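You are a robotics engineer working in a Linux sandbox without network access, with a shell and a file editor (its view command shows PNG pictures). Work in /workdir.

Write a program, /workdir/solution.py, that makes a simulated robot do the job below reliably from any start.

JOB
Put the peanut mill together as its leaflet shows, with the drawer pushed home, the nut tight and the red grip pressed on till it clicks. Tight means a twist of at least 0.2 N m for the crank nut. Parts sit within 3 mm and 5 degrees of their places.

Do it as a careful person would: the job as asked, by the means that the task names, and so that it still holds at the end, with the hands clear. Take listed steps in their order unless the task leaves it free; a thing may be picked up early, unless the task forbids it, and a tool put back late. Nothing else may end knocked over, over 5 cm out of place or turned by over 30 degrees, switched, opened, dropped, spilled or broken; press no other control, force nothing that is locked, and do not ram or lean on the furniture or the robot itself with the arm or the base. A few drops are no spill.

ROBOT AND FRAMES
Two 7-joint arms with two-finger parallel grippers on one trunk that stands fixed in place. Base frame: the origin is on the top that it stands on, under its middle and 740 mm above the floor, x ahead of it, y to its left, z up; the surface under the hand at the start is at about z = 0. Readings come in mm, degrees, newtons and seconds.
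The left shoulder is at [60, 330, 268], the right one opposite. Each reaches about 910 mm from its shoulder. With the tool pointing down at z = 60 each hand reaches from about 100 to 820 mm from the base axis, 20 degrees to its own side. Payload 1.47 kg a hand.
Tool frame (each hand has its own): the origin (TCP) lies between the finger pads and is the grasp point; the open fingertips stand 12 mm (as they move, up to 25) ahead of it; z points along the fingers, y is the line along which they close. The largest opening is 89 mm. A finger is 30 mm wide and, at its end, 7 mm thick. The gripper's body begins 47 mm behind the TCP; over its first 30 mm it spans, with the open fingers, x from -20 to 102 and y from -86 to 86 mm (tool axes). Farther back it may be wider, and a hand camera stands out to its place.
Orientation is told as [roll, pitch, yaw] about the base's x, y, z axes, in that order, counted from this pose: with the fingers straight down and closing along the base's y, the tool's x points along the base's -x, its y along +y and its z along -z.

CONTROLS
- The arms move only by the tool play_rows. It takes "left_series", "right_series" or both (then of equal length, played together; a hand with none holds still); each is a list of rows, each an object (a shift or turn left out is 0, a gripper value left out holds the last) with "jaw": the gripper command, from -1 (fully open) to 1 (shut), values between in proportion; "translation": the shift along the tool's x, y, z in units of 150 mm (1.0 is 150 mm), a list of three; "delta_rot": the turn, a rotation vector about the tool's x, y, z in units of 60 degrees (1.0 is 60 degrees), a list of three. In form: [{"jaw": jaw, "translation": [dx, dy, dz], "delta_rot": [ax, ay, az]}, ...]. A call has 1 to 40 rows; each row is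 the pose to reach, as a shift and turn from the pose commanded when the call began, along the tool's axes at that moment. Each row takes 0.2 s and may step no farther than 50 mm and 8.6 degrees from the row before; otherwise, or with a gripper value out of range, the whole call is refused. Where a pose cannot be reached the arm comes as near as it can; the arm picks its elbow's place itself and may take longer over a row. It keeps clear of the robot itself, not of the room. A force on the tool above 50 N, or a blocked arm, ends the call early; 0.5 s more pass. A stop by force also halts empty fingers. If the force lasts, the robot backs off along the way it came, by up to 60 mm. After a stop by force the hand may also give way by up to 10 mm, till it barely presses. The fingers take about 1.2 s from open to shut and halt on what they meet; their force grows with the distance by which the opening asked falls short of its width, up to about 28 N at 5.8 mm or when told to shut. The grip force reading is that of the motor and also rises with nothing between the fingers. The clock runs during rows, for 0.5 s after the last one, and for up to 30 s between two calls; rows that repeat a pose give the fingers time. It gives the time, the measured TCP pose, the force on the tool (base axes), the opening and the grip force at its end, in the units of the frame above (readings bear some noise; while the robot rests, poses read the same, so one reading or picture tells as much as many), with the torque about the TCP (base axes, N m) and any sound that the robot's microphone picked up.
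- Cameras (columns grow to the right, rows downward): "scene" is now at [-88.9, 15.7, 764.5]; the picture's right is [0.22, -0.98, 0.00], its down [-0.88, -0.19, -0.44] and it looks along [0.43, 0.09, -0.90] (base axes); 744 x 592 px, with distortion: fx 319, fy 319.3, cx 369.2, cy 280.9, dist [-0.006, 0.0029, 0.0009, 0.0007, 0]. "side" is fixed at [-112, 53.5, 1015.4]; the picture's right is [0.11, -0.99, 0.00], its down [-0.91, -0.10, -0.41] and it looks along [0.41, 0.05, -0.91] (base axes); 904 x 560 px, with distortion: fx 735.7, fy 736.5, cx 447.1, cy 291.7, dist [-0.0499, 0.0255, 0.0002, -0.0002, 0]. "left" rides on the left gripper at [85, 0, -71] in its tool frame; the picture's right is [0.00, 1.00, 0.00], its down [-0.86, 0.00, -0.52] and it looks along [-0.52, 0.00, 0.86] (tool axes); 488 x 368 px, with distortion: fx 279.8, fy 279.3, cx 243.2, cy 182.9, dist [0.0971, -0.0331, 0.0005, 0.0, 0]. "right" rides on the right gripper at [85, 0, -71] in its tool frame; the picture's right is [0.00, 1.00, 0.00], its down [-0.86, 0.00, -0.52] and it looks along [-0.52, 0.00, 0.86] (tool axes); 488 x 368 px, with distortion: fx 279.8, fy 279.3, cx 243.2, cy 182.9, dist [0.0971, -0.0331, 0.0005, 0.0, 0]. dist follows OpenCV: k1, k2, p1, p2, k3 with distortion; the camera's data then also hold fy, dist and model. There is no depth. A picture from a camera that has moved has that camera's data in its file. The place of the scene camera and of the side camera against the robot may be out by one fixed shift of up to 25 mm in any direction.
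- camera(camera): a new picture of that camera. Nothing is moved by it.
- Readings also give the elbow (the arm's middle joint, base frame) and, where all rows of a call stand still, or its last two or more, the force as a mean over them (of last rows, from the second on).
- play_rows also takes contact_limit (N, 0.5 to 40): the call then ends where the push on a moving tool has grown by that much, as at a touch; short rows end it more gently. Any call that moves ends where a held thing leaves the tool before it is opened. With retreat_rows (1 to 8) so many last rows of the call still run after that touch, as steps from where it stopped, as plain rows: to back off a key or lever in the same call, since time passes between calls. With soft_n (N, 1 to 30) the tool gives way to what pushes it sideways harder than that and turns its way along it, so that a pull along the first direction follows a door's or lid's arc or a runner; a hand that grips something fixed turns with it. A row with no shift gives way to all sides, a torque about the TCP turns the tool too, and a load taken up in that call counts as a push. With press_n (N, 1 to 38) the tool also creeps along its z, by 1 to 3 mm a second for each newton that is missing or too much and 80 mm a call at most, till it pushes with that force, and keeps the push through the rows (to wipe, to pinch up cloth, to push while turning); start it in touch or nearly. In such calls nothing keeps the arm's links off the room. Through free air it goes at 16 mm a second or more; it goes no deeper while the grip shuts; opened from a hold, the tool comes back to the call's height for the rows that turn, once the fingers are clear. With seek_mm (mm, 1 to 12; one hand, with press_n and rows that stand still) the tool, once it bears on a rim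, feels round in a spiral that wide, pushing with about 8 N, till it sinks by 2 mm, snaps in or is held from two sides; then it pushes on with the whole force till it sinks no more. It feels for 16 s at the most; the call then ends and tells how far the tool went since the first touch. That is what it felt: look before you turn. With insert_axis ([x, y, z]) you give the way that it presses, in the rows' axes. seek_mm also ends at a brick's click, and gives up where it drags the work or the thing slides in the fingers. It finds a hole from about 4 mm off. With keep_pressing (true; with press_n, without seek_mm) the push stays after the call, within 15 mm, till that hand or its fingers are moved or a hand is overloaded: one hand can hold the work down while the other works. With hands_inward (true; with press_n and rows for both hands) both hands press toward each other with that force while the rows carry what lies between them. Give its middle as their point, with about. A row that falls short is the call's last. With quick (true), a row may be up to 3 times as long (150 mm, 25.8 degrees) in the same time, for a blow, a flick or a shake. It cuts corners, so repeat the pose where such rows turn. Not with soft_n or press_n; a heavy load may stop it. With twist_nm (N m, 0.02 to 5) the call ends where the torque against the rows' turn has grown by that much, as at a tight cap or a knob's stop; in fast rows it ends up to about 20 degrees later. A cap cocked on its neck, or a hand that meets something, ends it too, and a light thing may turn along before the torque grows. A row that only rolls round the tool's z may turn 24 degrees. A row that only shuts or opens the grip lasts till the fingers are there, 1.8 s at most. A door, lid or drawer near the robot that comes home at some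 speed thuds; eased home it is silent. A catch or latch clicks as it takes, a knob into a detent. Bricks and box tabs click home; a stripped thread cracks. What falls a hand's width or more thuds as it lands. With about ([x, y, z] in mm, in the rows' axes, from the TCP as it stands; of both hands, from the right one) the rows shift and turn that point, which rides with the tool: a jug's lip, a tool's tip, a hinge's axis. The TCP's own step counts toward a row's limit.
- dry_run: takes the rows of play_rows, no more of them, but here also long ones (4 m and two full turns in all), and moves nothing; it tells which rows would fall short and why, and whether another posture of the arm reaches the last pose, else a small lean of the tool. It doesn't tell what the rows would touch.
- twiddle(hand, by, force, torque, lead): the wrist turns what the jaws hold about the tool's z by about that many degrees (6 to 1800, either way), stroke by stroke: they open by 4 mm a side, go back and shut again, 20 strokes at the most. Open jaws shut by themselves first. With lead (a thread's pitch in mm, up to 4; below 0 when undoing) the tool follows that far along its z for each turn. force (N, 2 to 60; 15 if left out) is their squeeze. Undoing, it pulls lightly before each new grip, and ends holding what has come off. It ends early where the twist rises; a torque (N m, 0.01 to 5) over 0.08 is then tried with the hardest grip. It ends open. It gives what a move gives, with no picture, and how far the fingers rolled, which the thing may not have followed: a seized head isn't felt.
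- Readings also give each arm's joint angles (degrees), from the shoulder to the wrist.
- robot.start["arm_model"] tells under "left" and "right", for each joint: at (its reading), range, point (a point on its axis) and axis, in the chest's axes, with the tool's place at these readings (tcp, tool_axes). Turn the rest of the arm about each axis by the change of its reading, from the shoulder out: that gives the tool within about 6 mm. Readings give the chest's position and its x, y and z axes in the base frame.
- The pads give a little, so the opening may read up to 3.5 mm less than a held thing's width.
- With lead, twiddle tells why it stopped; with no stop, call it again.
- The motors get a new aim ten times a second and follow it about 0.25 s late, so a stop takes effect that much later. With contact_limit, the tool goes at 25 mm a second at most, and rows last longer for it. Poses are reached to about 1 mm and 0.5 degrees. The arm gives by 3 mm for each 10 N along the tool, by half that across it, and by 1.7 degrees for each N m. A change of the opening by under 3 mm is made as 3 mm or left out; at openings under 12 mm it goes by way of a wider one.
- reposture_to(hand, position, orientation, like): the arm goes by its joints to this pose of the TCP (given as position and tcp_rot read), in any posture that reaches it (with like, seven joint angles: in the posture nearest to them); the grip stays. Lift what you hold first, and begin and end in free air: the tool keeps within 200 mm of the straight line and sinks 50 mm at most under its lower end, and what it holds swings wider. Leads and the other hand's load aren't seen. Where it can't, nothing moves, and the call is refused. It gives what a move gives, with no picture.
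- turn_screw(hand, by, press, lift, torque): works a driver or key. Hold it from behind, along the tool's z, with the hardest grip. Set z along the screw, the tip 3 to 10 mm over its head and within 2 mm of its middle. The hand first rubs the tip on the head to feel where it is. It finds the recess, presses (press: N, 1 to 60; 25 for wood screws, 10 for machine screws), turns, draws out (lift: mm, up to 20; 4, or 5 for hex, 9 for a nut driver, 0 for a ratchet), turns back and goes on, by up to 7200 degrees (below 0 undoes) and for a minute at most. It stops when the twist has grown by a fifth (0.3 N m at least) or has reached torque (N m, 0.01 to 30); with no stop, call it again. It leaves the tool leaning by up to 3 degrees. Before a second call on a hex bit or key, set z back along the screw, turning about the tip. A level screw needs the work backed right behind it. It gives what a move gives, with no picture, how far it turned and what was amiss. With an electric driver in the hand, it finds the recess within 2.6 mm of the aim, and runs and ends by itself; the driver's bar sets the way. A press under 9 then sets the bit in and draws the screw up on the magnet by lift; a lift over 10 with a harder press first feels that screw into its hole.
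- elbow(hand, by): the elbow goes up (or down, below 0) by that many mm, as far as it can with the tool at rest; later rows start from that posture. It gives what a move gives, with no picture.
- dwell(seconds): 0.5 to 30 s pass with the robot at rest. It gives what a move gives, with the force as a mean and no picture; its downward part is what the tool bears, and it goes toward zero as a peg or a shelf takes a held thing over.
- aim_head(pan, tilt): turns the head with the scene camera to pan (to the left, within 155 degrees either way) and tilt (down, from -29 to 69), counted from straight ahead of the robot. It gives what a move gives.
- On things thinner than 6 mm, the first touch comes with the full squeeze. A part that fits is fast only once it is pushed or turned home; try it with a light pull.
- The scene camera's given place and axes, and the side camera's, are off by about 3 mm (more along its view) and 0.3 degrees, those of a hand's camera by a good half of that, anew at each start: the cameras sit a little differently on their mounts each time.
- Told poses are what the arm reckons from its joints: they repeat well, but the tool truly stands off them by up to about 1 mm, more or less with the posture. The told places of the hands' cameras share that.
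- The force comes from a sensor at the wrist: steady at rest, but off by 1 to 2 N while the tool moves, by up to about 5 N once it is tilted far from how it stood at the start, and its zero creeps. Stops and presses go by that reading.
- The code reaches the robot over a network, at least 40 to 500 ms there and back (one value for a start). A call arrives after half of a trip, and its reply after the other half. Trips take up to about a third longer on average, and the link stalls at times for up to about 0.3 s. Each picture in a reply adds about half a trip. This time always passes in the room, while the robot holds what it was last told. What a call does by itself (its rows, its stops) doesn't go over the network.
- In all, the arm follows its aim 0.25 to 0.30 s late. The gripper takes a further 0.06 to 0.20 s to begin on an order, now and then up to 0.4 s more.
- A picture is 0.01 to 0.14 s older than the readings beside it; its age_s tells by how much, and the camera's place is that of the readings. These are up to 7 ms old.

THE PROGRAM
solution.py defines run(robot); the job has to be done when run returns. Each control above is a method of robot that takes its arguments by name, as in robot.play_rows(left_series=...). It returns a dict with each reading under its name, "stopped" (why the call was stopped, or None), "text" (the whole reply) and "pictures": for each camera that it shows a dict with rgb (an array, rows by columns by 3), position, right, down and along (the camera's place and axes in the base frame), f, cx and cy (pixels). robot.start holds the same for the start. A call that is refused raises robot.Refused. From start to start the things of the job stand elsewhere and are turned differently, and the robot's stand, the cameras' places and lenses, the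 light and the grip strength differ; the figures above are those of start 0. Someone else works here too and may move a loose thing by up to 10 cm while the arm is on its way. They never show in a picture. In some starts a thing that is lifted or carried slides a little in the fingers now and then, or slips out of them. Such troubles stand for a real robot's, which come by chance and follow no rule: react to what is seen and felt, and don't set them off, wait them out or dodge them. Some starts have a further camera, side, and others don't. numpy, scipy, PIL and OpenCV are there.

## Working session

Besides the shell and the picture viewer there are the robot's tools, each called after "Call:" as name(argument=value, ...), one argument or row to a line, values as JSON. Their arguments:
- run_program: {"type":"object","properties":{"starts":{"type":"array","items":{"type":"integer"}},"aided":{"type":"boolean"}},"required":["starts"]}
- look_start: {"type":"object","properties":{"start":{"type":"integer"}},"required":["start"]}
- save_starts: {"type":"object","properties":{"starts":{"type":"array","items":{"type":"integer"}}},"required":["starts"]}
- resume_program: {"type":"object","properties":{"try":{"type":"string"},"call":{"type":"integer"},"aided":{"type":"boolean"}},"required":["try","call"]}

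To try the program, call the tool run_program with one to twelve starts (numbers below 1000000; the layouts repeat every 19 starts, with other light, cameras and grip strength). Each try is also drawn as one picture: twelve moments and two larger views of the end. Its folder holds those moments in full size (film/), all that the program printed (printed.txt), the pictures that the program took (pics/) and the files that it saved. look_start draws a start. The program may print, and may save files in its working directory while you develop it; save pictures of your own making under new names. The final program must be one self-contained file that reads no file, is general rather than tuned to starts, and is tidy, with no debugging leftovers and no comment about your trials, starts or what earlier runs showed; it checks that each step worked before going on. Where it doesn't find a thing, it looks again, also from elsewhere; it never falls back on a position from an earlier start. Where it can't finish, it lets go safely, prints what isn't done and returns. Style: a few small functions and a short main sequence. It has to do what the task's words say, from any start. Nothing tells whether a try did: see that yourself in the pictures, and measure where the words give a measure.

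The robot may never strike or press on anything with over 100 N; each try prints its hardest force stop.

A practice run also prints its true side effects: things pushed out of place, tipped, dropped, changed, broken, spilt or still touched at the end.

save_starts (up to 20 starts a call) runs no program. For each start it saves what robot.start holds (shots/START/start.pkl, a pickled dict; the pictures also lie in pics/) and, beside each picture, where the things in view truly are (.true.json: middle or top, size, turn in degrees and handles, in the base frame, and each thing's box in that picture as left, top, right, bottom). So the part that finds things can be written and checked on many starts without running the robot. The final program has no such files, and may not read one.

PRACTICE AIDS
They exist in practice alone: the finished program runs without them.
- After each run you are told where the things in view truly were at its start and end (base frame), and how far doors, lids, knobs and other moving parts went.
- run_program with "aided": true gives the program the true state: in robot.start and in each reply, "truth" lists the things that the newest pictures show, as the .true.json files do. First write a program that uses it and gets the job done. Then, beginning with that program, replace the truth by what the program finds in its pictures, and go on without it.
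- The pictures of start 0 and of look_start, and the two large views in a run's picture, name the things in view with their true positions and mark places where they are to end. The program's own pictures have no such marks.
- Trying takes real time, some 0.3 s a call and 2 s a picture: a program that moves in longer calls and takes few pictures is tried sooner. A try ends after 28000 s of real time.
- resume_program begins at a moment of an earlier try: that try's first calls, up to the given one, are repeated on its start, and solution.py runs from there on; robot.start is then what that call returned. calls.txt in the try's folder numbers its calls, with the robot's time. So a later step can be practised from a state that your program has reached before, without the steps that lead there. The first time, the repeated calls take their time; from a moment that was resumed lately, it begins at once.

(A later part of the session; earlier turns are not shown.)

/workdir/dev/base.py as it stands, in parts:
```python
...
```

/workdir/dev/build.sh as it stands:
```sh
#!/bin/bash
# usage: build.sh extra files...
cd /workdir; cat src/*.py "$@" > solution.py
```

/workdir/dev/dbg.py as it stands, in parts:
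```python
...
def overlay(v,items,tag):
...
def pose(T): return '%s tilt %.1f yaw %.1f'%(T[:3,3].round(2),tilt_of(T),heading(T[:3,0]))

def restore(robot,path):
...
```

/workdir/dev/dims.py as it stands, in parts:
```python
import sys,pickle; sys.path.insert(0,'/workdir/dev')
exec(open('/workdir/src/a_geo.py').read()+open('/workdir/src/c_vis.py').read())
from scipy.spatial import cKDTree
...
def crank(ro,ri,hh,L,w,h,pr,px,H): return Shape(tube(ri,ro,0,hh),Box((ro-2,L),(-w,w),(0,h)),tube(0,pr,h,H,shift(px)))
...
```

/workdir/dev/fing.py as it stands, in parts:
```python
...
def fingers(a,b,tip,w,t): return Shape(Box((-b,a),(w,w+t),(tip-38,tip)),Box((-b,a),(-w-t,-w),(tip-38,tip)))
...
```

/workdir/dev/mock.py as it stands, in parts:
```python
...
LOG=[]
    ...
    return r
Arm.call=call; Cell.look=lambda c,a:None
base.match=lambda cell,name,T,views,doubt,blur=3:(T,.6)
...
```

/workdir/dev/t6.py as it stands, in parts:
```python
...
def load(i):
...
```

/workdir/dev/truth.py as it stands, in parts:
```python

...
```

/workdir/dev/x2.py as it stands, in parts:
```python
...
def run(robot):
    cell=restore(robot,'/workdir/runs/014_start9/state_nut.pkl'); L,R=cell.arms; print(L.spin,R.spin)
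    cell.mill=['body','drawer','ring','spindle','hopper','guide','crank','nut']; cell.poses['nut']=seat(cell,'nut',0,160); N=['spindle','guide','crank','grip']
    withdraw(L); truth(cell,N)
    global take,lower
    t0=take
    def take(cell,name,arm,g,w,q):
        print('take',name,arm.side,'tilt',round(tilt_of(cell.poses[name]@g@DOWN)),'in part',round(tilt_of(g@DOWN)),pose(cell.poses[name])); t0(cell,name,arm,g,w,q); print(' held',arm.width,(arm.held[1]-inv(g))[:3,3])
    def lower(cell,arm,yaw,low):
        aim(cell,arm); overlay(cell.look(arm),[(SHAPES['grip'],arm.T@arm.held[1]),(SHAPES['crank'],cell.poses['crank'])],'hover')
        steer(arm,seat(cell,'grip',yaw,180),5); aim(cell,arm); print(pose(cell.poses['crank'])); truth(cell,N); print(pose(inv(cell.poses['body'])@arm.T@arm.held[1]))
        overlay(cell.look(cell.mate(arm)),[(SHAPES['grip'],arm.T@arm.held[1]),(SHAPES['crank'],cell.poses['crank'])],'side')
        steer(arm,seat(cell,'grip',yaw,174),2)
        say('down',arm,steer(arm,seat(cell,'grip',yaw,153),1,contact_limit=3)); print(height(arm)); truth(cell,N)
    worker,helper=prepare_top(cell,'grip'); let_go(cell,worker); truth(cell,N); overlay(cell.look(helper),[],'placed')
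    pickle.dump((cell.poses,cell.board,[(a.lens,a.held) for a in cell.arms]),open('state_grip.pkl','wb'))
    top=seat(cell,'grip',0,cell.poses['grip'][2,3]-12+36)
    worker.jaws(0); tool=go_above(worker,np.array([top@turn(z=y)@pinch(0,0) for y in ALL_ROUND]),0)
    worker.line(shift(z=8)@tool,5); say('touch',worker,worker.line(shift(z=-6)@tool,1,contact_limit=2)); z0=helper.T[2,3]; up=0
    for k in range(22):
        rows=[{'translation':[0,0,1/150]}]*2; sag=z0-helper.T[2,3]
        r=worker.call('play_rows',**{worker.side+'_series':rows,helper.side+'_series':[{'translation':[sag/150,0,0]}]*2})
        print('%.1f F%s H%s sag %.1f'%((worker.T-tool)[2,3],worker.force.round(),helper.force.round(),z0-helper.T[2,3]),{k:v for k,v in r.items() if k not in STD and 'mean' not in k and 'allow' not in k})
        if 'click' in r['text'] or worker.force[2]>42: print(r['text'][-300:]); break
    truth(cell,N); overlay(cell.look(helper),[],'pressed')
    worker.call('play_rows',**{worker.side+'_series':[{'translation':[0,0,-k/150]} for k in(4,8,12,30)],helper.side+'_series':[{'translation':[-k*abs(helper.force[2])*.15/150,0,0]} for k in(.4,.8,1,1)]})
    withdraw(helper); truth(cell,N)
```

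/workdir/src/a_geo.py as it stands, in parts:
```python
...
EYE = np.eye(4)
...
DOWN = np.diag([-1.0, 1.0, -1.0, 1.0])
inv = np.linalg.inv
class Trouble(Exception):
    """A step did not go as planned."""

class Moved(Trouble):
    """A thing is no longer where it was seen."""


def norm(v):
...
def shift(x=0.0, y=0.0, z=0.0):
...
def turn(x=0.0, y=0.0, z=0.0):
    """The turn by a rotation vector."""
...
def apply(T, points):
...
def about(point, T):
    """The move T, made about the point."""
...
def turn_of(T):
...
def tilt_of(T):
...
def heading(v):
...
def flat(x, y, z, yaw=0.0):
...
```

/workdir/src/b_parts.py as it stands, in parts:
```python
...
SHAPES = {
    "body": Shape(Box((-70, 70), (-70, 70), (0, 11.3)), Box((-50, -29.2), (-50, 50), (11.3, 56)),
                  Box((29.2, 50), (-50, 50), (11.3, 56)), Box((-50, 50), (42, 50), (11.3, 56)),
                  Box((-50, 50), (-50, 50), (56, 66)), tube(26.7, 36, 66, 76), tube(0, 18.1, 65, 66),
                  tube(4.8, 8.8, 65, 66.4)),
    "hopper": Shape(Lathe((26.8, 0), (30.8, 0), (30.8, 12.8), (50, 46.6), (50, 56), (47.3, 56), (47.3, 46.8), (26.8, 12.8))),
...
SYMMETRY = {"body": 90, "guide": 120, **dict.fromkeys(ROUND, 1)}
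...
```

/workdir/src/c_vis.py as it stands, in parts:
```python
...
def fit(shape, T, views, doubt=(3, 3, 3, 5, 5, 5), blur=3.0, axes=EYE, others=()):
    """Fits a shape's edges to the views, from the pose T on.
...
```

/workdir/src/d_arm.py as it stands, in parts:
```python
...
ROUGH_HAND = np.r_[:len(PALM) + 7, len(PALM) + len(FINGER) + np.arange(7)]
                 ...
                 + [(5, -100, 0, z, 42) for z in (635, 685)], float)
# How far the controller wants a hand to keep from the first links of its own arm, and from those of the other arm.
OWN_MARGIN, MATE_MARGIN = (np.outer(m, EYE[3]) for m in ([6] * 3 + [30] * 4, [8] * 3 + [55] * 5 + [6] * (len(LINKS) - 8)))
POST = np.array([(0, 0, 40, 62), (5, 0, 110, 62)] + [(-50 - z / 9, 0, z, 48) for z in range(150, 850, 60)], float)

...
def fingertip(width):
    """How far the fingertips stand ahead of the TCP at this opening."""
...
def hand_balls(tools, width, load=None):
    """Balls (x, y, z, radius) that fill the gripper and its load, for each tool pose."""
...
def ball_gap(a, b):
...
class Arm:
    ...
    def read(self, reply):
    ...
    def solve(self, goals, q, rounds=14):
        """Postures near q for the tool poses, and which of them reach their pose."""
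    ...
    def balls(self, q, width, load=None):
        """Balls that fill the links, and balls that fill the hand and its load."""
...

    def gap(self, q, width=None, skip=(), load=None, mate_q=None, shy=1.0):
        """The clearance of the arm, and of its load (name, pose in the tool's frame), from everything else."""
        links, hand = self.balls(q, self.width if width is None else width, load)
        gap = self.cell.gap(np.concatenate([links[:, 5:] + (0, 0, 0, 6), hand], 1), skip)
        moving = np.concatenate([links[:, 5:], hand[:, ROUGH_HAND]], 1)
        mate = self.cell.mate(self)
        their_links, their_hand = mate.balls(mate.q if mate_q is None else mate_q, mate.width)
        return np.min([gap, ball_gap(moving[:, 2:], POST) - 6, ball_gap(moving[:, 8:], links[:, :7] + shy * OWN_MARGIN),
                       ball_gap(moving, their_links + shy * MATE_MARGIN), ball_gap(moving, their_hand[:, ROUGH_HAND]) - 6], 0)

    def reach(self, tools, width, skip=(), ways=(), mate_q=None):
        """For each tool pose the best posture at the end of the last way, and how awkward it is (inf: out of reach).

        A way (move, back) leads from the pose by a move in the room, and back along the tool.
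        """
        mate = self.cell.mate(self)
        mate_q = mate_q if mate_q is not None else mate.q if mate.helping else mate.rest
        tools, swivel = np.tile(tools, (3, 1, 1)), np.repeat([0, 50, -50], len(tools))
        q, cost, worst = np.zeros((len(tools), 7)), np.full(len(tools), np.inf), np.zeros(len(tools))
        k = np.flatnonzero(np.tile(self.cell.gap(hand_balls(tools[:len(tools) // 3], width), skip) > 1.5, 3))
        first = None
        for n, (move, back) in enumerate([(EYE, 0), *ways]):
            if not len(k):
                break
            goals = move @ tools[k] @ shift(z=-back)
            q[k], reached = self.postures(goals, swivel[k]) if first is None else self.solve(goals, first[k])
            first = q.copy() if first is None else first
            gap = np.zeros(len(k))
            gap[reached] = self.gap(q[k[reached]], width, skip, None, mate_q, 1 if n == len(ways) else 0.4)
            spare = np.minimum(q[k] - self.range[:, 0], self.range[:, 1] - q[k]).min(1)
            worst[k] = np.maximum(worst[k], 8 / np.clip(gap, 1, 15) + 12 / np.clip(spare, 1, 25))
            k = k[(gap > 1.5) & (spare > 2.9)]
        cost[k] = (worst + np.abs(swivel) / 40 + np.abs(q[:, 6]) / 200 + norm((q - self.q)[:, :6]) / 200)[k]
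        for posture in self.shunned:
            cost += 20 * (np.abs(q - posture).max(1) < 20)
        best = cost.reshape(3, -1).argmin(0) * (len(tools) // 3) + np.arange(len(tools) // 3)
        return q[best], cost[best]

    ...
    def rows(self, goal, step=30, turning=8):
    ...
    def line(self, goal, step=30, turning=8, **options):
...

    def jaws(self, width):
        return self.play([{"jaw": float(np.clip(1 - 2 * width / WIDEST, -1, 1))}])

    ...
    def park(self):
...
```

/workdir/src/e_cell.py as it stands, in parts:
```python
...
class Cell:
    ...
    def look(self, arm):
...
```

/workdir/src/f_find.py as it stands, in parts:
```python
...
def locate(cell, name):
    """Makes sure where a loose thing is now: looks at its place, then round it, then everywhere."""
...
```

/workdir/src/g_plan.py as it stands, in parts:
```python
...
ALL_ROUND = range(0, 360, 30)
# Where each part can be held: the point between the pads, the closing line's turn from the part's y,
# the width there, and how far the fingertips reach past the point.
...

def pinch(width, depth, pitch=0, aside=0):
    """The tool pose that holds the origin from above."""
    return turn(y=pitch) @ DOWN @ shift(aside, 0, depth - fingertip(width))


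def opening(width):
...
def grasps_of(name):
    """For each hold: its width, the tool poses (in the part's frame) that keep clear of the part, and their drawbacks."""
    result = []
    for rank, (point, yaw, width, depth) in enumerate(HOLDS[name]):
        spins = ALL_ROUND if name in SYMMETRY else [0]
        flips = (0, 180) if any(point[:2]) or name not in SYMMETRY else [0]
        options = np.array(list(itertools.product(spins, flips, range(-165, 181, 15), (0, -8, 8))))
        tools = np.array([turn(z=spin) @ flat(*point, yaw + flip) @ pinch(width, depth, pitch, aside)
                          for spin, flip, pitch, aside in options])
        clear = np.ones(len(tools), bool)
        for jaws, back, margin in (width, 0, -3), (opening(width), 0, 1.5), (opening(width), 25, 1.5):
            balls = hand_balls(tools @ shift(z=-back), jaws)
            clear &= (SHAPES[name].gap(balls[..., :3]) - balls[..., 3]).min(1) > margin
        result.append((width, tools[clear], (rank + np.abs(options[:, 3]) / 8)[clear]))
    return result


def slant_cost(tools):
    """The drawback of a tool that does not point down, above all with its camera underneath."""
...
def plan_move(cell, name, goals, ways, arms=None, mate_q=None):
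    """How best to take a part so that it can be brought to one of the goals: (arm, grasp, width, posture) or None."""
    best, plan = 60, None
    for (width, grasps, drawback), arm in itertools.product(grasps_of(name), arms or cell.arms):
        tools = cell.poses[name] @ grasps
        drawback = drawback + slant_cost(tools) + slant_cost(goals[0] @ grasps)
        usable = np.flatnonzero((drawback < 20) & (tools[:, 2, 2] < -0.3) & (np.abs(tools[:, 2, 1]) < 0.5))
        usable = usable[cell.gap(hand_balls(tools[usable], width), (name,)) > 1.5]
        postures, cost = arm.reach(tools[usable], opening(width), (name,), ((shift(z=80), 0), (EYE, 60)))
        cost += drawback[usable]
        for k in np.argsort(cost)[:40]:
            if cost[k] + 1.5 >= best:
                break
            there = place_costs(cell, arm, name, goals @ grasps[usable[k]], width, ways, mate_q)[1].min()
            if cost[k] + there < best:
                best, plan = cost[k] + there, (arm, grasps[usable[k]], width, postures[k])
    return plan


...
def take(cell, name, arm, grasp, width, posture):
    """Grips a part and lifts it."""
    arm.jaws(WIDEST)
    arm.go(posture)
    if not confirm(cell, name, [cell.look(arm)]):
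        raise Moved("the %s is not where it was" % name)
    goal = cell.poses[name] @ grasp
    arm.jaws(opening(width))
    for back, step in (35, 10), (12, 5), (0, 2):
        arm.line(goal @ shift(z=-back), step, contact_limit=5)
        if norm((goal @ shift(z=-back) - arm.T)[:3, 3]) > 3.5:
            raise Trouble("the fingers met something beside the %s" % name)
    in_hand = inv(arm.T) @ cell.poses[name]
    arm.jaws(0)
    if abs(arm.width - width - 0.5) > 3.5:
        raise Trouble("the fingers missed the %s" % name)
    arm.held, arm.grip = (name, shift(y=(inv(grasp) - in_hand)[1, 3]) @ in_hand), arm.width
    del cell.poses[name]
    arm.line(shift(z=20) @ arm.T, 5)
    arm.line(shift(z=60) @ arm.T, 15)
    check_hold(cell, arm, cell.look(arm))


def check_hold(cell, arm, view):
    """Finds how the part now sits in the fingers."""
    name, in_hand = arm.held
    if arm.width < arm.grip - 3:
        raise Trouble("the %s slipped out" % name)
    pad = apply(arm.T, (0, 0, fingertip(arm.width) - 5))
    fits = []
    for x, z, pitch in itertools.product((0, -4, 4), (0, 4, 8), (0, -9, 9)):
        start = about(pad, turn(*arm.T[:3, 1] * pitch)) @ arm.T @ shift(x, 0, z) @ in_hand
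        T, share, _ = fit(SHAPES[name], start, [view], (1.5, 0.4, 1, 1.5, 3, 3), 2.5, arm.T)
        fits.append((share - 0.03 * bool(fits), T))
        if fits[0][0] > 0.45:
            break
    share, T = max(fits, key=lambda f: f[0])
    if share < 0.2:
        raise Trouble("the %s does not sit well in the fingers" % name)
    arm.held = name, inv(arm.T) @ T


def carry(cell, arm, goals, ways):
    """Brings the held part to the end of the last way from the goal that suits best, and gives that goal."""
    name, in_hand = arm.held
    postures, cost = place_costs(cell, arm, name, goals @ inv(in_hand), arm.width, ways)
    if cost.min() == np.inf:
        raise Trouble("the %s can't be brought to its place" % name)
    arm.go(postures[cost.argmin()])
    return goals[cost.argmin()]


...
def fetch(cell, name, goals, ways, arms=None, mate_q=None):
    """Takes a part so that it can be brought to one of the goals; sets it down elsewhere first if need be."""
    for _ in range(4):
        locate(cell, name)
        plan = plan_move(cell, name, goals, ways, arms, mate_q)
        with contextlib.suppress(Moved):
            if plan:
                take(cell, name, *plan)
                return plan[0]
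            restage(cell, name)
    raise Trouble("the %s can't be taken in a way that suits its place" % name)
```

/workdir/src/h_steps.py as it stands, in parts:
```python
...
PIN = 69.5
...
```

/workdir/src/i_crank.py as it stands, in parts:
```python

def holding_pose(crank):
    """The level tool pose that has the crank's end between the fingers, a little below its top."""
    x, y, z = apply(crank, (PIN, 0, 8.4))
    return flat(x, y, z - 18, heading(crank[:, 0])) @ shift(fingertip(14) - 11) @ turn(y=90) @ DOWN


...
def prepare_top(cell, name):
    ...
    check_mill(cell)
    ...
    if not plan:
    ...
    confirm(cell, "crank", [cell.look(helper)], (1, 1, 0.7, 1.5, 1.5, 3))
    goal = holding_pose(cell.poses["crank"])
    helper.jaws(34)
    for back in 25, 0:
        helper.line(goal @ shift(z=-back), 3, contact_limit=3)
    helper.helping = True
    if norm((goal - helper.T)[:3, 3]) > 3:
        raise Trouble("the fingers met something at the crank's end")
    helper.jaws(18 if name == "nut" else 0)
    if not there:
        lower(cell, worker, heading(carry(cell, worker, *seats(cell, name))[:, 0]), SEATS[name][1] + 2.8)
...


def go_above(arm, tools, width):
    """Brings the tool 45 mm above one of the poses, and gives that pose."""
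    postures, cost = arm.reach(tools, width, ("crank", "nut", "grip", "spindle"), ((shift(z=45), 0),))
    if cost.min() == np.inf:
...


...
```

```bash
cd /workdir; python - <<'E'
p='src/d_arm.py'; s=open(p).read()
a=s.index('# How far the controller wants'); b=s.index('POST = np.array(')
s=s[:a]+'''# The room that the controller wants round the first links of a hand's own arm, and round those of the other arm.
OWN_ROOM, MATE_ROOM = np.outer([25] * 3 + [30] * 4, EYE[3]), np.outer([25] * 3 + [55] * 5, EYE[3])
'''+s[b:]
a=s.index('    def gap(self, q, width=None'); b=s.index('    def reach(')
s=s[:a]+'''    def gaps(self, q, width, skip=(), load=None, mate_q=None):
        """The clearance of the arm and its load (name, pose in the tool's frame), and that from the controller's limits."""
        links, hand = self.balls(q, width, load)
        moving = np.concatenate([links[:, 5:], hand[:, ROUGH_HAND]], 1)
        mate = self.cell.mate(self)
        their_links, their_hand = mate.balls(mate.q if mate_q is None else mate_q, mate.width)
        robot = np.vstack([POST, their_links[0], their_hand[0, ROUGH_HAND]])
        room = self.cell.gap(np.concatenate([links[:, 5:] + (0, 0, 0, 6), hand], 1), skip)
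        return (np.minimum(room, ball_gap(moving, robot) - 6),
                np.minimum(ball_gap(moving[:, 8:], links[:, :7] + OWN_ROOM), ball_gap(moving, their_links[:, :8] + MATE_ROOM)))

    def gap(self, q, width=None, skip=(), load=None, mate_q=None):
        return np.minimum(*self.gaps(q, self.width if width is None else width, skip, load, mate_q))

'''+s[b:]
s=s.replace('''            gap = np.zeros(len(k))
            gap[reached] = self.gap(q[k[reached]], width, skip, None, mate_q, 1 if n == len(ways) else 0.4)
            spare = np.minimum(q[k] - self.range[:, 0], self.range[:, 1] - q[k]).min(1)
            worst[k] = np.maximum(worst[k], 8 / np.clip(gap, 1, 15) + 12 / np.clip(spare, 1, 25))
            k = k[(gap > 1.5) & (spare > 2.9)]
''','''            k = k[reached]
            gap, room = self.gaps(q[k], width, skip, None, mate_q)
            spare = np.minimum(q[k] - self.range[:, 0], self.range[:, 1] - q[k]).min(1)
            worst[k] = np.maximum(worst[k], 8 / np.clip(gap, 1, 15) + 12 / np.clip(spare, 1, 25) + np.maximum(0, 10 - room) / 4)
            k = k[(gap > 1.5) & (spare > 2.9) & (room > (1.5 if n == len(ways) else -18))]
''')
s=s.replace('''    def jaws(self, width):''','''    def reaches(self, goal):
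        """Whether the controller would take the tool straight to the pose."""
        return "short" not in self.cell.robot.dry_run(**{self.side + "_series": self.rows(goal, 10)})["text"]

    def jaws(self, width):''')
open(p,'w').write(s)

p='src/g_plan.py'; s=open(p).read()
a=s.index('# Where each part can be held'); b=s.index('def pinch(')
s=s[:a]+'''# Where each part can be held: the place between the pads (which close along its y), the width there,
# and how far the fingertips reach past that place.
HOLDS = {
    "drawer": [(flat(0, -14, 25, 90), 55, 12), (shift(0, 56.5, 32), 3, 6)],
    "ring": [(shift(z=17), 52, 4.5)],
    "spindle": [(shift(z=82), 12, 12), (shift(z=60), 12, 4.5)],
    "hopper": [(shift(0, 48.6, 52), 3, 4), (shift(z=6.4), 61.6, 3)],
    "guide": [(shift(z=17), 23, 4.5)],
    "crank": [(shift(z=7), 22, 4.5)],
    "nut": [(shift(z=9), 27.4, 4.5)],
    "grip": [(shift(z=26.7), 27.8, 6), (shift(z=18) @ turn(90), 36, 4)],
}


'''+s[b:]
a=s.index('    for rank, (point, yaw, width, depth)'); b=s.index('        clear = np.ones(len(tools), bool)')
s=s[:a]+'''    for rank, (place, width, depth) in enumerate(HOLDS[name]):
        options = np.array(list(itertools.product(ALL_ROUND if name in SYMMETRY else [0], (0, 180), range(-165, 181, 15), (0, -8, 8))))
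        tools = np.array([turn(z=spin) @ place @ turn(z=flip) @ pinch(width, depth, pitch, aside)
                          for spin, flip, pitch, aside in options])
        tools, distinct = np.unique(tools.round(9) + 0.0, axis=0, return_index=True)
        options = options[distinct]
'''+s[b:]
s=s.replace('''    arm.jaws(opening(width))
    for back, step''','''    arm.jaws(opening(width))
    if not arm.reaches(goal):
        arm.shunned.append(posture)
        raise Again("the %s lies too near to the robot" % name)
    for back, step''')
s=s.replace('Moved','Again')
open(p,'w').write(s)
p='src/h_steps.py'; s=open(p).read(); s=s.replace('Moved','Again'); open(p,'w').write(s)
p='src/a_geo.py'; s=open(p).read(); s=s.replace('''class Moved(Trouble):
    """A thing is no longer where it was seen."""''','''class Again(Trouble):
    """Nothing was touched, but the plan has to be made anew."""'''); open(p,'w').write(s)

p='src/i_crank.py'; s=open(p).read()
s=s.replace('''def holding_pose(crank):
    """The level tool pose that has the crank's end between the fingers, a little below its top."""
    x, y, z = apply(crank, (PIN, 0, 8.4))
    return flat(x, y, z - 18, heading(crank[:, 0])) @ shift(fingertip(14) - 11) @ turn(y=90) @ DOWN
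''','''def holding_pose(crank, beneath=False):
    """The level tool pose that has the crank's end between the fingers, or on top of the shut fingers."""
    x, y, z = apply(crank, (PIN, 0, -15 if beneath else -9.6))
    return flat(x, y, z, heading(crank[:, 0])) @ shift(fingertip(8) - 10) @ turn(y=90) @ DOWN
''')
s=s.replace('''    goal = holding_pose(cell.poses["crank"])
    helper.jaws(34)
    for back in 25, 0:
        helper.line(goal @ shift(z=-back), 3, contact_limit=3)
''','''    goal = holding_pose(cell.poses["crank"], name == "grip")
    helper.jaws(34 if name == "nut" else 0)
    for back, below in (25, 3), (0, 3), (0, 0):
        helper.line(shift(z=-below) @ goal @ shift(z=-back), 3, contact_limit=3)
''')
s=s.replace('''    helper.jaws(18 if name == "nut" else 0)
''','''    if name == "nut":
        helper.jaws(18)
''')
s=s.replace('''"""Brings the tool 45 mm above one of the poses, and gives that pose."""
    postures, cost = arm.reach(tools, width, ("crank", "nut", "grip", "spindle"), ((shift(z=45), 0),))''','''"""Brings the tool above one of the poses, and gives that pose."""
    postures, cost = arm.reach(tools, width, ("crank", "nut", "grip", "spindle"), ((shift(z=25), 0),))''')
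open(p,'w').write(s)
p='dev/mock.py'; s=open(p).read()
s=s.replace("Arm.call=call;","Arm.call=call; Arm.reaches=lambda s,g:LOG.append('[room%.0f]'%r) or True if (r:=s.gaps(s.solve(g[None],s.q[None])[0],s.width)[1][0])<10 else True;")
open(p,'w').write(s)
E
cd dev; export OMP_NUM_THREADS=1; (python mock.py 0 8 > /tmp/m1.txt 2>&1 &); python mock.py 9 15; sleep 6; cat /tmp/m1.txt
```

```text
9 dra:l0/0 rin:l0/0 spi:r0/0 hop:l0/0 gui:l0/0 team300r cra:r0/0 team-60r nut:l0/0 team-60r gri:r38/120 [room-13] >(328,-150) gri:l7/75 27
15 dra:r0/0 rin:l0/0 spi:r0/0 hop:r0/0 gui:l0/0 team290r cra:r0/0 team-70r nut:l0/0 team-70r gri:l15/15 24
0 rin:l0/0 >(228,-83) dra:r0/0 rin:l0/0 spi:r7/90 hop:l0/0 gui:l0/0 team300r cra:l0/0 team-60r nut:l0/0 team-60r gri:r31/90 [room-9] >(267,-129) gri:l22/60 27
8 dra:r0/0 rin:r18/0 spi:r7/90 hop:l15/15 gui:l0/0 team290r cra:r0/0 team-70r nut:l0/0 team-70r gri:l37/45 23
```

```bash
cd /workdir; cat > dev/x3.py <<'E'
def run(robot):
    cell=restore(robot,'/workdir/runs/014_start9/state_nut.pkl'); L,R=cell.arms
    R.line(R.T@shift(z=-50)); R.park(); L.park()
    G9=cell.poses['grip']; b0,res=pickle.load(open('/workdir/v/det19.pkl','rb')); print(pose(res['grip'][0]))
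    for G,board in (G9,cell.board),(res['grip'][0],b0):
      cell.poses={'grip':G}; cell.board=board
      for (width,grasps,drawback),arm in itertools.product(grasps_of('grip'),cell.arms):
        tools=G@grasps; db=drawback+slant_cost(tools)
        u=np.flatnonzero((db<20)&(tools[:,2,2]<-.3)&(np.abs(tools[:,2,1])<.5)); u=u[cell.gap(hand_balls(tools[u],width),('grip',))>1.5]
        q,cost=arm.reach(tools[u],opening(width),('grip',),((shift(z=80),0),(EYE,60))); cost+=db[u]; o=[]
        for k in np.argsort(cost)[:14]:
            if cost[k]==np.inf: break
            T=tools[u[k]]; m=inv(arm.T)@T; qq=arm.solve(T[None],q[k][None])[0]
            txt=robot.dry_run(**{arm.side+'_series':[{'translation':list(m[:3,3]/150),'delta_rot':list(turn_of(m)/60)}]})['text']
            o.append('%.0f:t%.0f r%.0f%s'%(cost[k],tilt_of(T@DOWN),arm.gaps(qq,width)[1][0],' NO' if 'no clear' in txt else ' ok'))
        print(width,arm.side,len(u),'|'.join(o))
E
dev/build.sh dev/truth.py dev/dbg.py dev/x3.py
```

```text
(no output)
```

Call:
resume_program(
  try="025_start9",
  call=212,
)

```text
start 9: the program ran to its end; ended at 494 s after 5 calls; force stops 0; side effects: none; picture: runs/028_start9/film.png
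truly, at the start (base frame, mm): peanut mill body middle [360.0, 0.0, 50.0], turned -90.0 degrees; meal drawer middle [283.0, 163.0, 34.0], turned 144.0 degrees; grinding ring middle [259.0, -125.0, 23.0], turned 10.0 degrees; grinding spindle middle [367.0, -344.0, 69.0], turned 72.0 degrees; mill hopper middle [459.0, 330.0, 40.0], turned -153.0 degrees; spindle guide middle [455.0, 155.0, 22.0], turned -90.0 degrees; mill crank middle [430.0, -329.0, 24.0], turned 67.0 degrees; crank nut middle [351.0, -116.0, 19.0], turned 87.0 degrees; crank grip middle [164.0, -352.0, 13.0], turned 73.0 degrees; roast peanut dish middle [452.0, -309.0, 649.0], turned -90.0 degrees; new year tray board middle [560.0, -153.0, 626.0], turned -90.0 degrees; peanut mill board middle [370.0, 0.0, 12.0], turned -90.0 degrees; peanut mill leaflet middle [642.0, 0.0, 133.0], turned -90.0 degrees
truly, at the end (base frame, mm): peanut mill body middle [360.0, 0.0, 50.0], turned -90.0 degrees; meal drawer middle [340.0, 0.0, 46.0], turned -90.0 degrees; grinding ring middle [360.0, 1.0, 89.0], turned 29.0 degrees; grinding spindle middle [359.0, 1.0, 126.0], turned 79.0 degrees; mill hopper middle [359.0, 1.0, 116.0], turned 150.0 degrees; spindle guide middle [359.0, 2.0, 147.0], turned -120.0 degrees; mill crank middle [359.0, 35.0, 170.0], turned 89.0 degrees; crank nut middle [359.0, 3.0, 179.0], turned 59.0 degrees; crank grip middle [164.0, -352.0, 13.0], turned 73.0 degrees
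[ 129.16 -269.27   10.4 ] tilt 82.0 yaw 121.1
27.8 left 27 
27.8 right 27 
36 left 23 
36 right 23 9:t31 r3 ok|11:t60 r18 ok
27.8 left 28 
27.8 right 28 
36 left 23 
36 right 23 14:t31 r-9 NO
```

```bash
cd /workdir; python - <<'E'
s=open('dev/x3.py').read()
a=s.index("        for k in np.argsort(cost)[:14]:"); b=s.index("        print(width")
s=s[:a]+'''        for k in range(len(u)):
            T=tools[u[k]]; m=inv(arm.T)@T
            txt=robot.dry_run(**{arm.side+'_series':[{'translation':list(m[:3,3]/150),'delta_rot':list(turn_of(m)/60)}]})['text']
            if 'no clear' in txt: continue
            Q,ok=arm.postures(np.array([T]*3),np.array([0,50,-50])); g,r=arm.gaps(Q,opening(width),('grip',)); j=np.argmax(np.where(ok,np.minimum(g,r+18),-99))
            o.append('%.0f:t%.0f x%.1f g%.0f r%.0f%s'%(cost[k],tilt_of(T@DOWN),T[2,0],g[j],r[j],'' if ok[j] else ' noIK'))
'''+s[b:]
open('dev/x3.py','w').write(s)
E
dev/build.sh dev/truth.py dev/dbg.py dev/x3.py
```

```text
(no output)
```

Call:
resume_program(
  try="025_start9",
  call=212,
)

```text
start 9: the program ran to its end; ended at 522 s after 204 calls; force stops 0; side effects: none; picture: runs/029_start9/film.png
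truly, at the start (base frame, mm): peanut mill body middle [360.0, 0.0, 50.0], turned -90.0 degrees; meal drawer middle [283.0, 163.0, 34.0], turned 144.0 degrees; grinding ring middle [259.0, -125.0, 23.0], turned 10.0 degrees; grinding spindle middle [367.0, -344.0, 69.0], turned 72.0 degrees; mill hopper middle [459.0, 330.0, 40.0], turned -153.0 degrees; spindle guide middle [455.0, 155.0, 22.0], turned -90.0 degrees; mill crank middle [430.0, -329.0, 24.0], turned 67.0 degrees; crank nut middle [351.0, -116.0, 19.0], turned 87.0 degrees; crank grip middle [164.0, -352.0, 13.0], turned 73.0 degrees; roast peanut dish middle [452.0, -309.0, 649.0], turned -90.0 degrees; new year tray board middle [560.0, -153.0, 626.0], turned -90.0 degrees; peanut mill board middle [370.0, 0.0, 12.0], turned -90.0 degrees; peanut mill leaflet middle [642.0, 0.0, 133.0], turned -90.0 degrees
truly, at the end (base frame, mm): peanut mill body middle [360.0, 0.0, 50.0], turned -90.0 degrees; meal drawer middle [340.0, 0.0, 46.0], turned -90.0 degrees; grinding ring middle [360.0, 1.0, 89.0], turned 29.0 degrees; grinding spindle middle [359.0, 1.0, 126.0], turned 79.0 degrees; mill hopper middle [359.0, 1.0, 116.0], turned 150.0 degrees; spindle guide middle [359.0, 2.0, 147.0], turned -120.0 degrees; mill crank middle [359.0, 35.0, 170.0], turned 89.0 degrees; crank nut middle [359.0, 3.0, 179.0], turned 59.0 degrees; crank grip middle [164.0, -352.0, 13.0], turned 73.0 degrees
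[ 129.16 -269.27   10.4 ] tilt 82.0 yaw 121.1
27.8 left 27 
27.8 right 27 
36 left 23 
36 right 23 11:t60 x0.9 g4 r24|inf:t45 x0.7 g5 r3 noIK|inf:t17 x-0.3 g41 r-12 noIK|9:t31 x-0.5 g6 r-6
27.8 left 28 
27.8 right 28 
36 left 23 inf:t60 x0.9 g3 r5|inf:t46 x0.7 g4 r-10
36 right 23 inf:t60 x0.9 g3 r5
```

```bash
cd /workdir; python - <<'E'
p='src/g_plan.py'; s=open(p).read()
s=s.replace('''(shift(z=18) @ turn(90), 36, 4)],''','''(shift(z=18) @ turn(90), 36, 4),
             *[(shift(z=18) @ turn(slant), width, 4) for slant, width in ((65, 40), (115, 40), (35, 37), (145, 37))]],''')
s=s.replace('''        usable = np.flatnonzero((drawback < 20) & (tools[:, 2, 2] < -0.3) & (np.abs(tools[:, 2, 1]) < 0.5))
''','''        level = (np.abs(tools[:, 2, 1]) < 0.5) & (np.abs((goals[0] @ grasps)[:, 2, 1]) < 0.3)
        usable = np.flatnonzero((drawback < 20) & (tools[:, 2, 2] < -0.3) & level)
''')
s=s.replace('''(name,), ((shift(z=80), 0), (EYE, 60)))''','''(name,), (*LIFT, (EYE, 60)))''')
s=s.replace('''def pinch(''','''LIFT = (shift(z=13), 0), (shift(z=25), 45)


def pinch(''',1).replace('''}


LIFT''','''}
LIFT''')
s=s.replace('''    arm.line(shift(z=20) @ arm.T, 5)
    arm.line(shift(z=60) @ arm.T, 15)
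''','''    for (rise, back), step in zip(LIFT, (4, 12)):
        arm.line(rise @ goal @ shift(z=-back), step)
''')
s=s.replace('''    for _ in range(4):
        locate(cell, name)
        plan = plan_move''','''    for _ in range(10):
        locate(cell, name)
        plan = plan_move''')
open(p,'w').write(s)
s=open('dev/x2.py').read()
s=s.replace("sag=z0-helper.T[2,3]\n","sag=z0-helper.T[2,3]; up+=sag\n").replace("[-k*abs(helper.force[2])*.15/150,0,0]","[-k*up/150,0,0]")
s=s.replace("z0=helper.T[2,3]; up=0","z0=helper.T[2,3]; up=0; print(pose(helper.T),helper.force); overlay(cell.look(helper),[],'touch')")
open('dev/x2.py','w').write(s)
E
cat > /tmp/w.py <<'E'
from base import *
P=SHAPES['grip'].points
for a in (35,65,90,115,145):
    d=(P-(0,0,18))@turn(a)[:3,1]; print(a,d.min().round(1),d.max().round(1))
E
cd dev; cp /tmp/w.py t12.py; python t12.py; export OMP_NUM_THREADS=1; (python mock.py 0 > /tmp/m1.txt 2>&1 &); python mock.py 9; sleep 3; cat /tmp/m1.txt; cd ..; dev/build.sh dev/truth.py dev/dbg.py dev/x2.py
```

```text
35 -18.9 18.3
65 -20.8 19.6
90 -18.0 18.0
115 -20.8 19.6
145 -18.9 18.3
9 dra:l0/0 rin:l0/0 spi:r0/0 hop:l0/0 gui:l0/0 team300r cra:r0/0 team-60r nut:l0/0 team-60r gri:r37/114 >(325,-159) gri:l7/75 28
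0 rin:l0/0 >(228,-83) dra:r0/0 rin:l0/0 spi:r7/90 hop:l0/0 gui:l0/0 team300r cra:l0/0 team-60r nut:l0/0 team-60r gri:l60/65 >(305,-144) gri:l7/75 29
```

Call:
resume_program(
  try="014_start9",
  call=186,
  aided=true,
)

```text
start 9: the program crashed; ended at 497 s after 30 calls; force stops 0; side effects: mill grip is still touched; picture: runs/030_start9/film.png
truly, at the start (base frame, mm): peanut mill body middle [360.0, 0.0, 50.0], turned -90.0 degrees; meal drawer middle [283.0, 163.0, 34.0], turned 144.0 degrees; grinding ring middle [259.0, -125.0, 23.0], turned 10.0 degrees; grinding spindle middle [367.0, -344.0, 69.0], turned 72.0 degrees; mill hopper middle [459.0, 330.0, 40.0], turned -153.0 degrees; spindle guide middle [455.0, 155.0, 22.0], turned -90.0 degrees; mill crank middle [430.0, -329.0, 24.0], turned 67.0 degrees; crank nut middle [351.0, -116.0, 19.0], turned 87.0 degrees; crank grip middle [164.0, -352.0, 13.0], turned 73.0 degrees; roast peanut dish middle [452.0, -309.0, 649.0], turned -90.0 degrees; new year tray board middle [560.0, -153.0, 626.0], turned -90.0 degrees; peanut mill board middle [370.0, 0.0, 12.0], turned -90.0 degrees; peanut mill leaflet middle [642.0, 0.0, 133.0], turned -90.0 degrees
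truly, at the end (base frame, mm): peanut mill body middle [360.0, 0.0, 50.0], turned -90.0 degrees; meal drawer middle [340.0, 0.0, 46.0], turned -90.0 degrees; grinding ring middle [360.0, 1.0, 89.0], turned 29.0 degrees; grinding spindle middle [359.0, 1.0, 126.0], turned 79.0 degrees; mill hopper middle [359.0, 1.0, 116.0], turned 150.0 degrees; spindle guide middle [359.0, 2.0, 147.0], turned -120.0 degrees; mill crank middle [359.0, 35.0, 170.0], turned 89.0 degrees; crank nut middle [359.0, 3.0, 179.0], turned 59.0 degrees; crank grip middle [167.0, -355.0, 13.0], turned 91.0 degrees; peanut mill board middle [370.0, 0.0, 12.0], turned -90.0 degrees
1.0 1.0
 TRUE spindle(1 -1 57.5 t2 y169) guide(-2 -1 124.8 t0 y-30) crank(-0 -2 147.2 t2 y179) grip(369 -201 -1.2 t83 y163)
take grip right tilt 37 in part 114 [ 176.22 -365.63   10.74] tilt 82.0 yaw 130.4
Traceback (most recent call last):
  File "solution.py", line 1519, in run
    worker,helper=prepare_top(cell,'grip'); let_go(cell,worker); truth(cell,N); overlay(cell.look(helper),[],'placed')
                  ~~~~~~~~~~~^^^^^^^^^^^^^
  File "solution.py", line 1345, in prepare_top
    fetch(cell, name, *seats(cell, name), [worker], holding)
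    ~~~~~^^^^^^^^^^^^^^^^^^^^^^^^^^^^^^^^^^^^^^^^^^^^^^^^^^^
  File "solution.py", line 1059, in fetch
    restage(cell, name)
    ~~~~~~~^^^^^^^^^^^^
  File "solution.py", line 1045, in restage
    take(cell, name, *plan)
    ~~~~^^^^^^^^^^^^^^^^^^^
  File "solution.py", line 1512, in take
    print('take',name,arm.side,'tilt',round(tilt_of(cell.poses[name]@g@DOWN)),'in part',round(tilt_of(g@DOWN)),pose(cell.poses[name])); t0(cell,name,arm,g,w,q); print(' held',arm.width,(arm.held[1]-inv(g))[:3,3])
                                                                                                                                        ~~^^^^^^^^^^^^^^^^^^^^^
  File "solution.py", line 965, in take
    raise Trouble("the fingers missed the %s" % name)
<run_path>.Trouble: the fingers missed the grip
```

View /workdir/runs/030_start9/film.png

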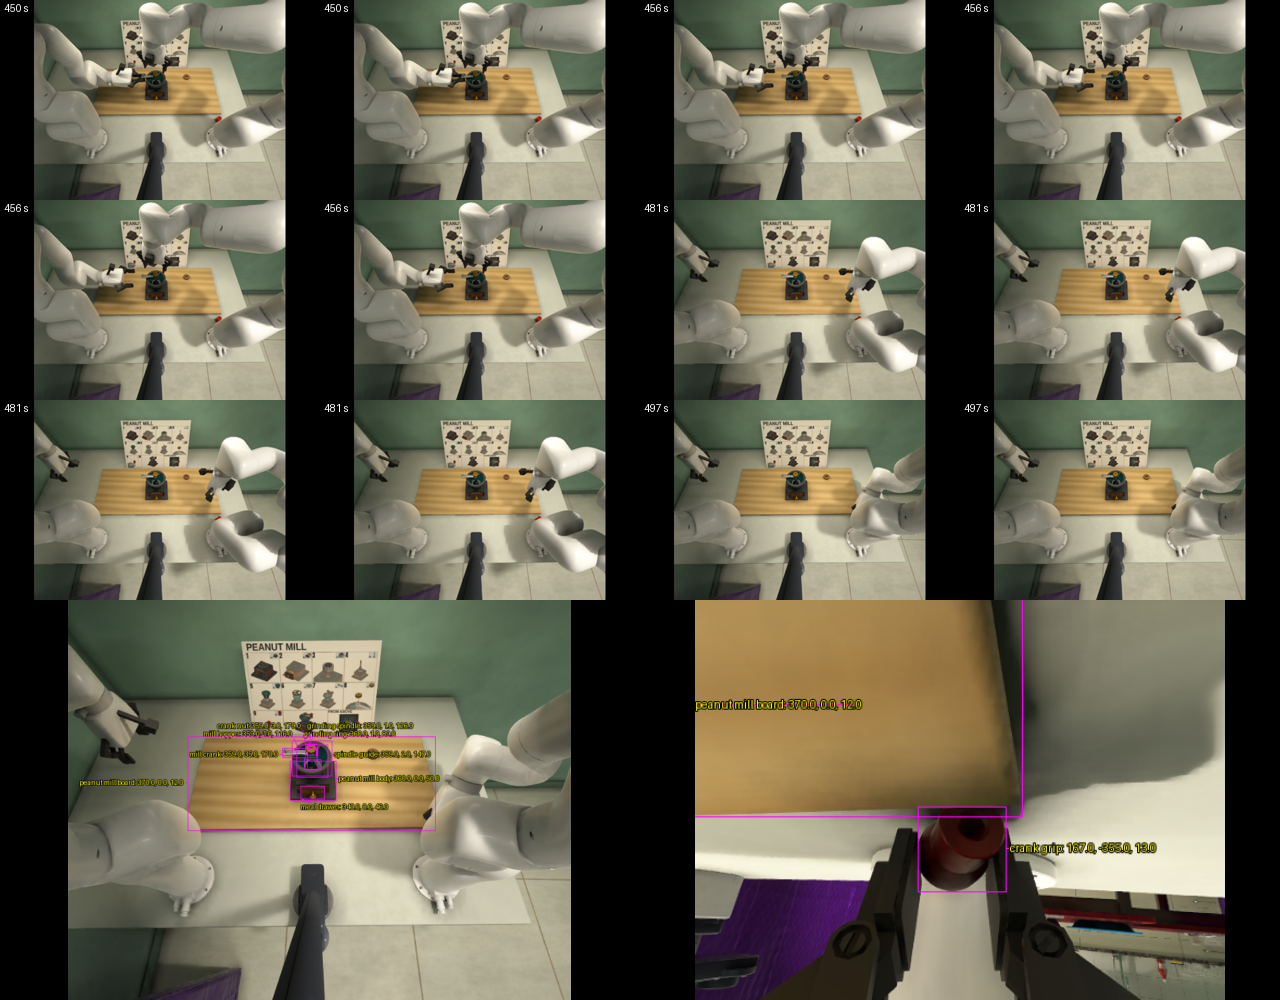

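```bash
cd /workdir; python - <<'E'
p='src/g_plan.py'; s=open(p).read()
s=s.replace("(rank + np.abs(options[:, 3]) / 8)[clear]","(min(rank ** 3, 8) + np.abs(options[:, 3]) / 8)[clear]")
s=s.replace("if abs(arm.width - width - 0.5) > 3.5:","if arm.width < width / 2:")
a=s.index("    pad = apply(arm.T, (0, 0, fingertip(arm.width) - 5))"); b=s.index("def carry(")
s=s[:a]+'''    def refit(move, doubt):
        T, share, _ = fit(SHAPES[name], arm.T @ move @ in_hand, [view], doubt, 2.5, arm.T)
        return share, T

    share, T = refit(EYE, (1.5, 0.4, 1, 1.5, 3, 3))
    if DEBUG: print("  hold", name, round(share, 2), end=" ")
    if share < 0.4:
        pad = (0, 0, fingertip(arm.width) - 5)
        slips = [about(pad, turn(0, pitch, spin)) @ shift(x, 0, z)
                 for x, z, pitch, spin in itertools.product((-3, 3), (0, 5), (0, -14, 14), (0, -18, 18))]
        slid, slid_to = max((refit(slip, (3, 1, 3, 5, 7, 7)) for slip in slips), key=lambda f: f[0])
        if DEBUG: print("slid", round(slid, 2), end=" ")
        if slid > share + 0.06:
            share, T = slid, slid_to
    if DEBUG: print((inv(arm.T) @ T - in_hand)[:3, 3].round(1), turn_of(inv(arm.T) @ T @ inv(in_hand)).round())
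    if share < 0.2:
        raise Trouble("the %s does not sit well in the fingers" % name)
    arm.held = name, inv(arm.T) @ T


'''+s[b:]
s=s.replace('''slipped out" % name)
    def refit''','''slipped out" % name)

    def refit''')
open(p,'w').write(s)
E
cat >> dev/dbg.py <<'E'
def DEBUG(*a): pass
E
dev/build.sh dev/truth.py dev/dbg.py dev/x2.py
```

```text
(no output)
```

Call:
resume_program(
  try="014_start9",
  call=186,
  aided=true,
)

```text
start 9: the program crashed; ended at 632 s after 114 calls; force stops 0; side effects: none; picture: runs/031_start9/film.png
truly, at the start (base frame, mm): peanut mill body middle [360.0, 0.0, 50.0], turned -90.0 degrees; meal drawer middle [283.0, 163.0, 34.0], turned 144.0 degrees; grinding ring middle [259.0, -125.0, 23.0], turned 10.0 degrees; grinding spindle middle [367.0, -344.0, 69.0], turned 72.0 degrees; mill hopper middle [459.0, 330.0, 40.0], turned -153.0 degrees; spindle guide middle [455.0, 155.0, 22.0], turned -90.0 degrees; mill crank middle [430.0, -329.0, 24.0], turned 67.0 degrees; crank nut middle [351.0, -116.0, 19.0], turned 87.0 degrees; crank grip middle [164.0, -352.0, 13.0], turned 73.0 degrees; roast peanut dish middle [452.0, -309.0, 649.0], turned -90.0 degrees; new year tray board middle [560.0, -153.0, 626.0], turned -90.0 degrees; peanut mill board middle [370.0, 0.0, 12.0], turned -90.0 degrees; peanut mill leaflet middle [642.0, 0.0, 133.0], turned -90.0 degrees
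truly, at the end (base frame, mm): peanut mill body middle [360.0, 0.0, 50.0], turned -90.0 degrees; meal drawer middle [340.0, 0.0, 46.0], turned -90.0 degrees; grinding ring middle [360.0, 1.0, 89.0], turned 29.0 degrees; grinding spindle middle [359.0, 1.0, 126.0], turned 79.0 degrees; mill hopper middle [359.0, 1.0, 116.0], turned 150.0 degrees; spindle guide middle [359.0, 2.0, 147.0], turned -120.0 degrees; mill crank middle [359.0, 35.0, 170.0], turned 89.0 degrees; crank nut middle [359.0, 3.0, 179.0], turned 59.0 degrees; crank grip middle [164.0, -352.0, 13.0], turned 73.0 degrees; peanut mill board middle [370.0, 0.0, 12.0], turned -90.0 degrees
1.0 1.0
 TRUE spindle(1 -1 57.5 t2 y169) guide(-2 -1 124.8 t0 y-30) crank(-0 -2 147.2 t2 y179) grip(369 -201 -1.2 t83 y163)
take grip right tilt 38 in part 120 [ 176.39 -365.44   10.77] tilt 82.0 yaw 130.1
take grip left tilt 31 in part 90 [ 175.76 -365.96   10.7 ] tilt 82.3 yaw 131.2
take grip right tilt 38 in part 120 [ 175.55 -365.86   10.62] tilt 82.3 yaw 131.1
take grip left tilt 31 in part 90 [ 175.82 -366.08   10.73] tilt 82.6 yaw 131.1
take grip right tilt 37 in part 120 [ 176.09 -365.77   10.76] tilt 82.6 yaw 131.8
take grip right tilt 31 in part 90 [ 176.94 -365.86   10.64] tilt 82.8 yaw 130.2
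take grip right tilt 67 in part 150 [ 177.13 -365.94   10.31] tilt 82.8 yaw 130.5
take grip right tilt 67 in part 150 [ 176.58 -366.12    9.83] tilt 82.8 yaw 130.2
take grip left tilt 31 in part 90 [ 175.62 -365.56    9.58] tilt 82.9 yaw 131.3
take grip right tilt 31 in part 90 [ 176.14 -365.96   10.  ] tilt 82.9 yaw 131.3
Traceback (most recent call last):
  File "solution.py", line 1527, in run
    worker,helper=prepare_top(cell,'grip'); let_go(cell,worker); truth(cell,N); overlay(cell.look(helper),[],'placed')
                  ~~~~~~~~~~~^^^^^^^^^^^^^
  File "solution.py", line 1352, in prepare_top
    fetch(cell, name, *seats(cell, name), [worker], holding)
    ~~~~~^^^^^^^^^^^^^^^^^^^^^^^^^^^^^^^^^^^^^^^^^^^^^^^^^^^
  File "solution.py", line 1067, in fetch
    raise Trouble("the %s can't be taken in a way that suits its place" % name)
<run_path>.Trouble: the grip can't be taken in a way that suits its place
```

```bash
cd /workdir; python - <<'E'
p='src/d_arm.py'; s=open(p).read()
a=s.index("    def reaches(self, goal):"); b=s.index("    def jaws(self, width):")
s=s[:a]+'''    def dry_run(self, goal, *steps):
        return self.cell.robot.dry_run(**{self.side + "_series": self.rows(goal, *steps)})["text"]

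    def may_reach(self, goal):
        """False for a pose so near to an arm's base that the controller allows it in no posture."""
        if min(norm(goal[:2, 3] - arm.point[0, :2]) for arm in self.cell.arms) > 200:
            return True
        self.cell.mate(self).park()
        return "no clear posture" not in self.dry_run(goal, 4000, 360)

'''+s[b:]
s=s.replace("np.maximum(0, 10 - room) / 4","np.maximum(0, 10 - room) / 2.5")
open(p,'w').write(s)
p='src/g_plan.py'; s=open(p).read()
s=s.replace("if not arm.reaches(goal):",'if "short" in arm.dry_run(goal, 10):')
s=s.replace("if cost[k] + there < best:","if cost[k] + there < best and arm.may_reach(tools[usable[k]]):")
open(p,'w').write(s)
p='dev/mock.py'; s=open(p).read()
s=s.replace("Arm.reaches=lambda s,g:LOG.append('[room%.0f]'%r) or True if (r:=s.gaps(s.solve(g[None],s.q[None])[0],s.width)[1][0])<10 else True;","Arm.dry_run=lambda s,g,*a:LOG.append('[room%.0f]'%r) or '' if a[0]<99 and (r:=s.gaps(s.solve(g[None],s.q[None])[0],s.width)[1][0])<10 else '';")
open(p,'w').write(s)
E
dev/build.sh dev/truth.py dev/dbg.py dev/x2.py
```

```text
(no output)
```

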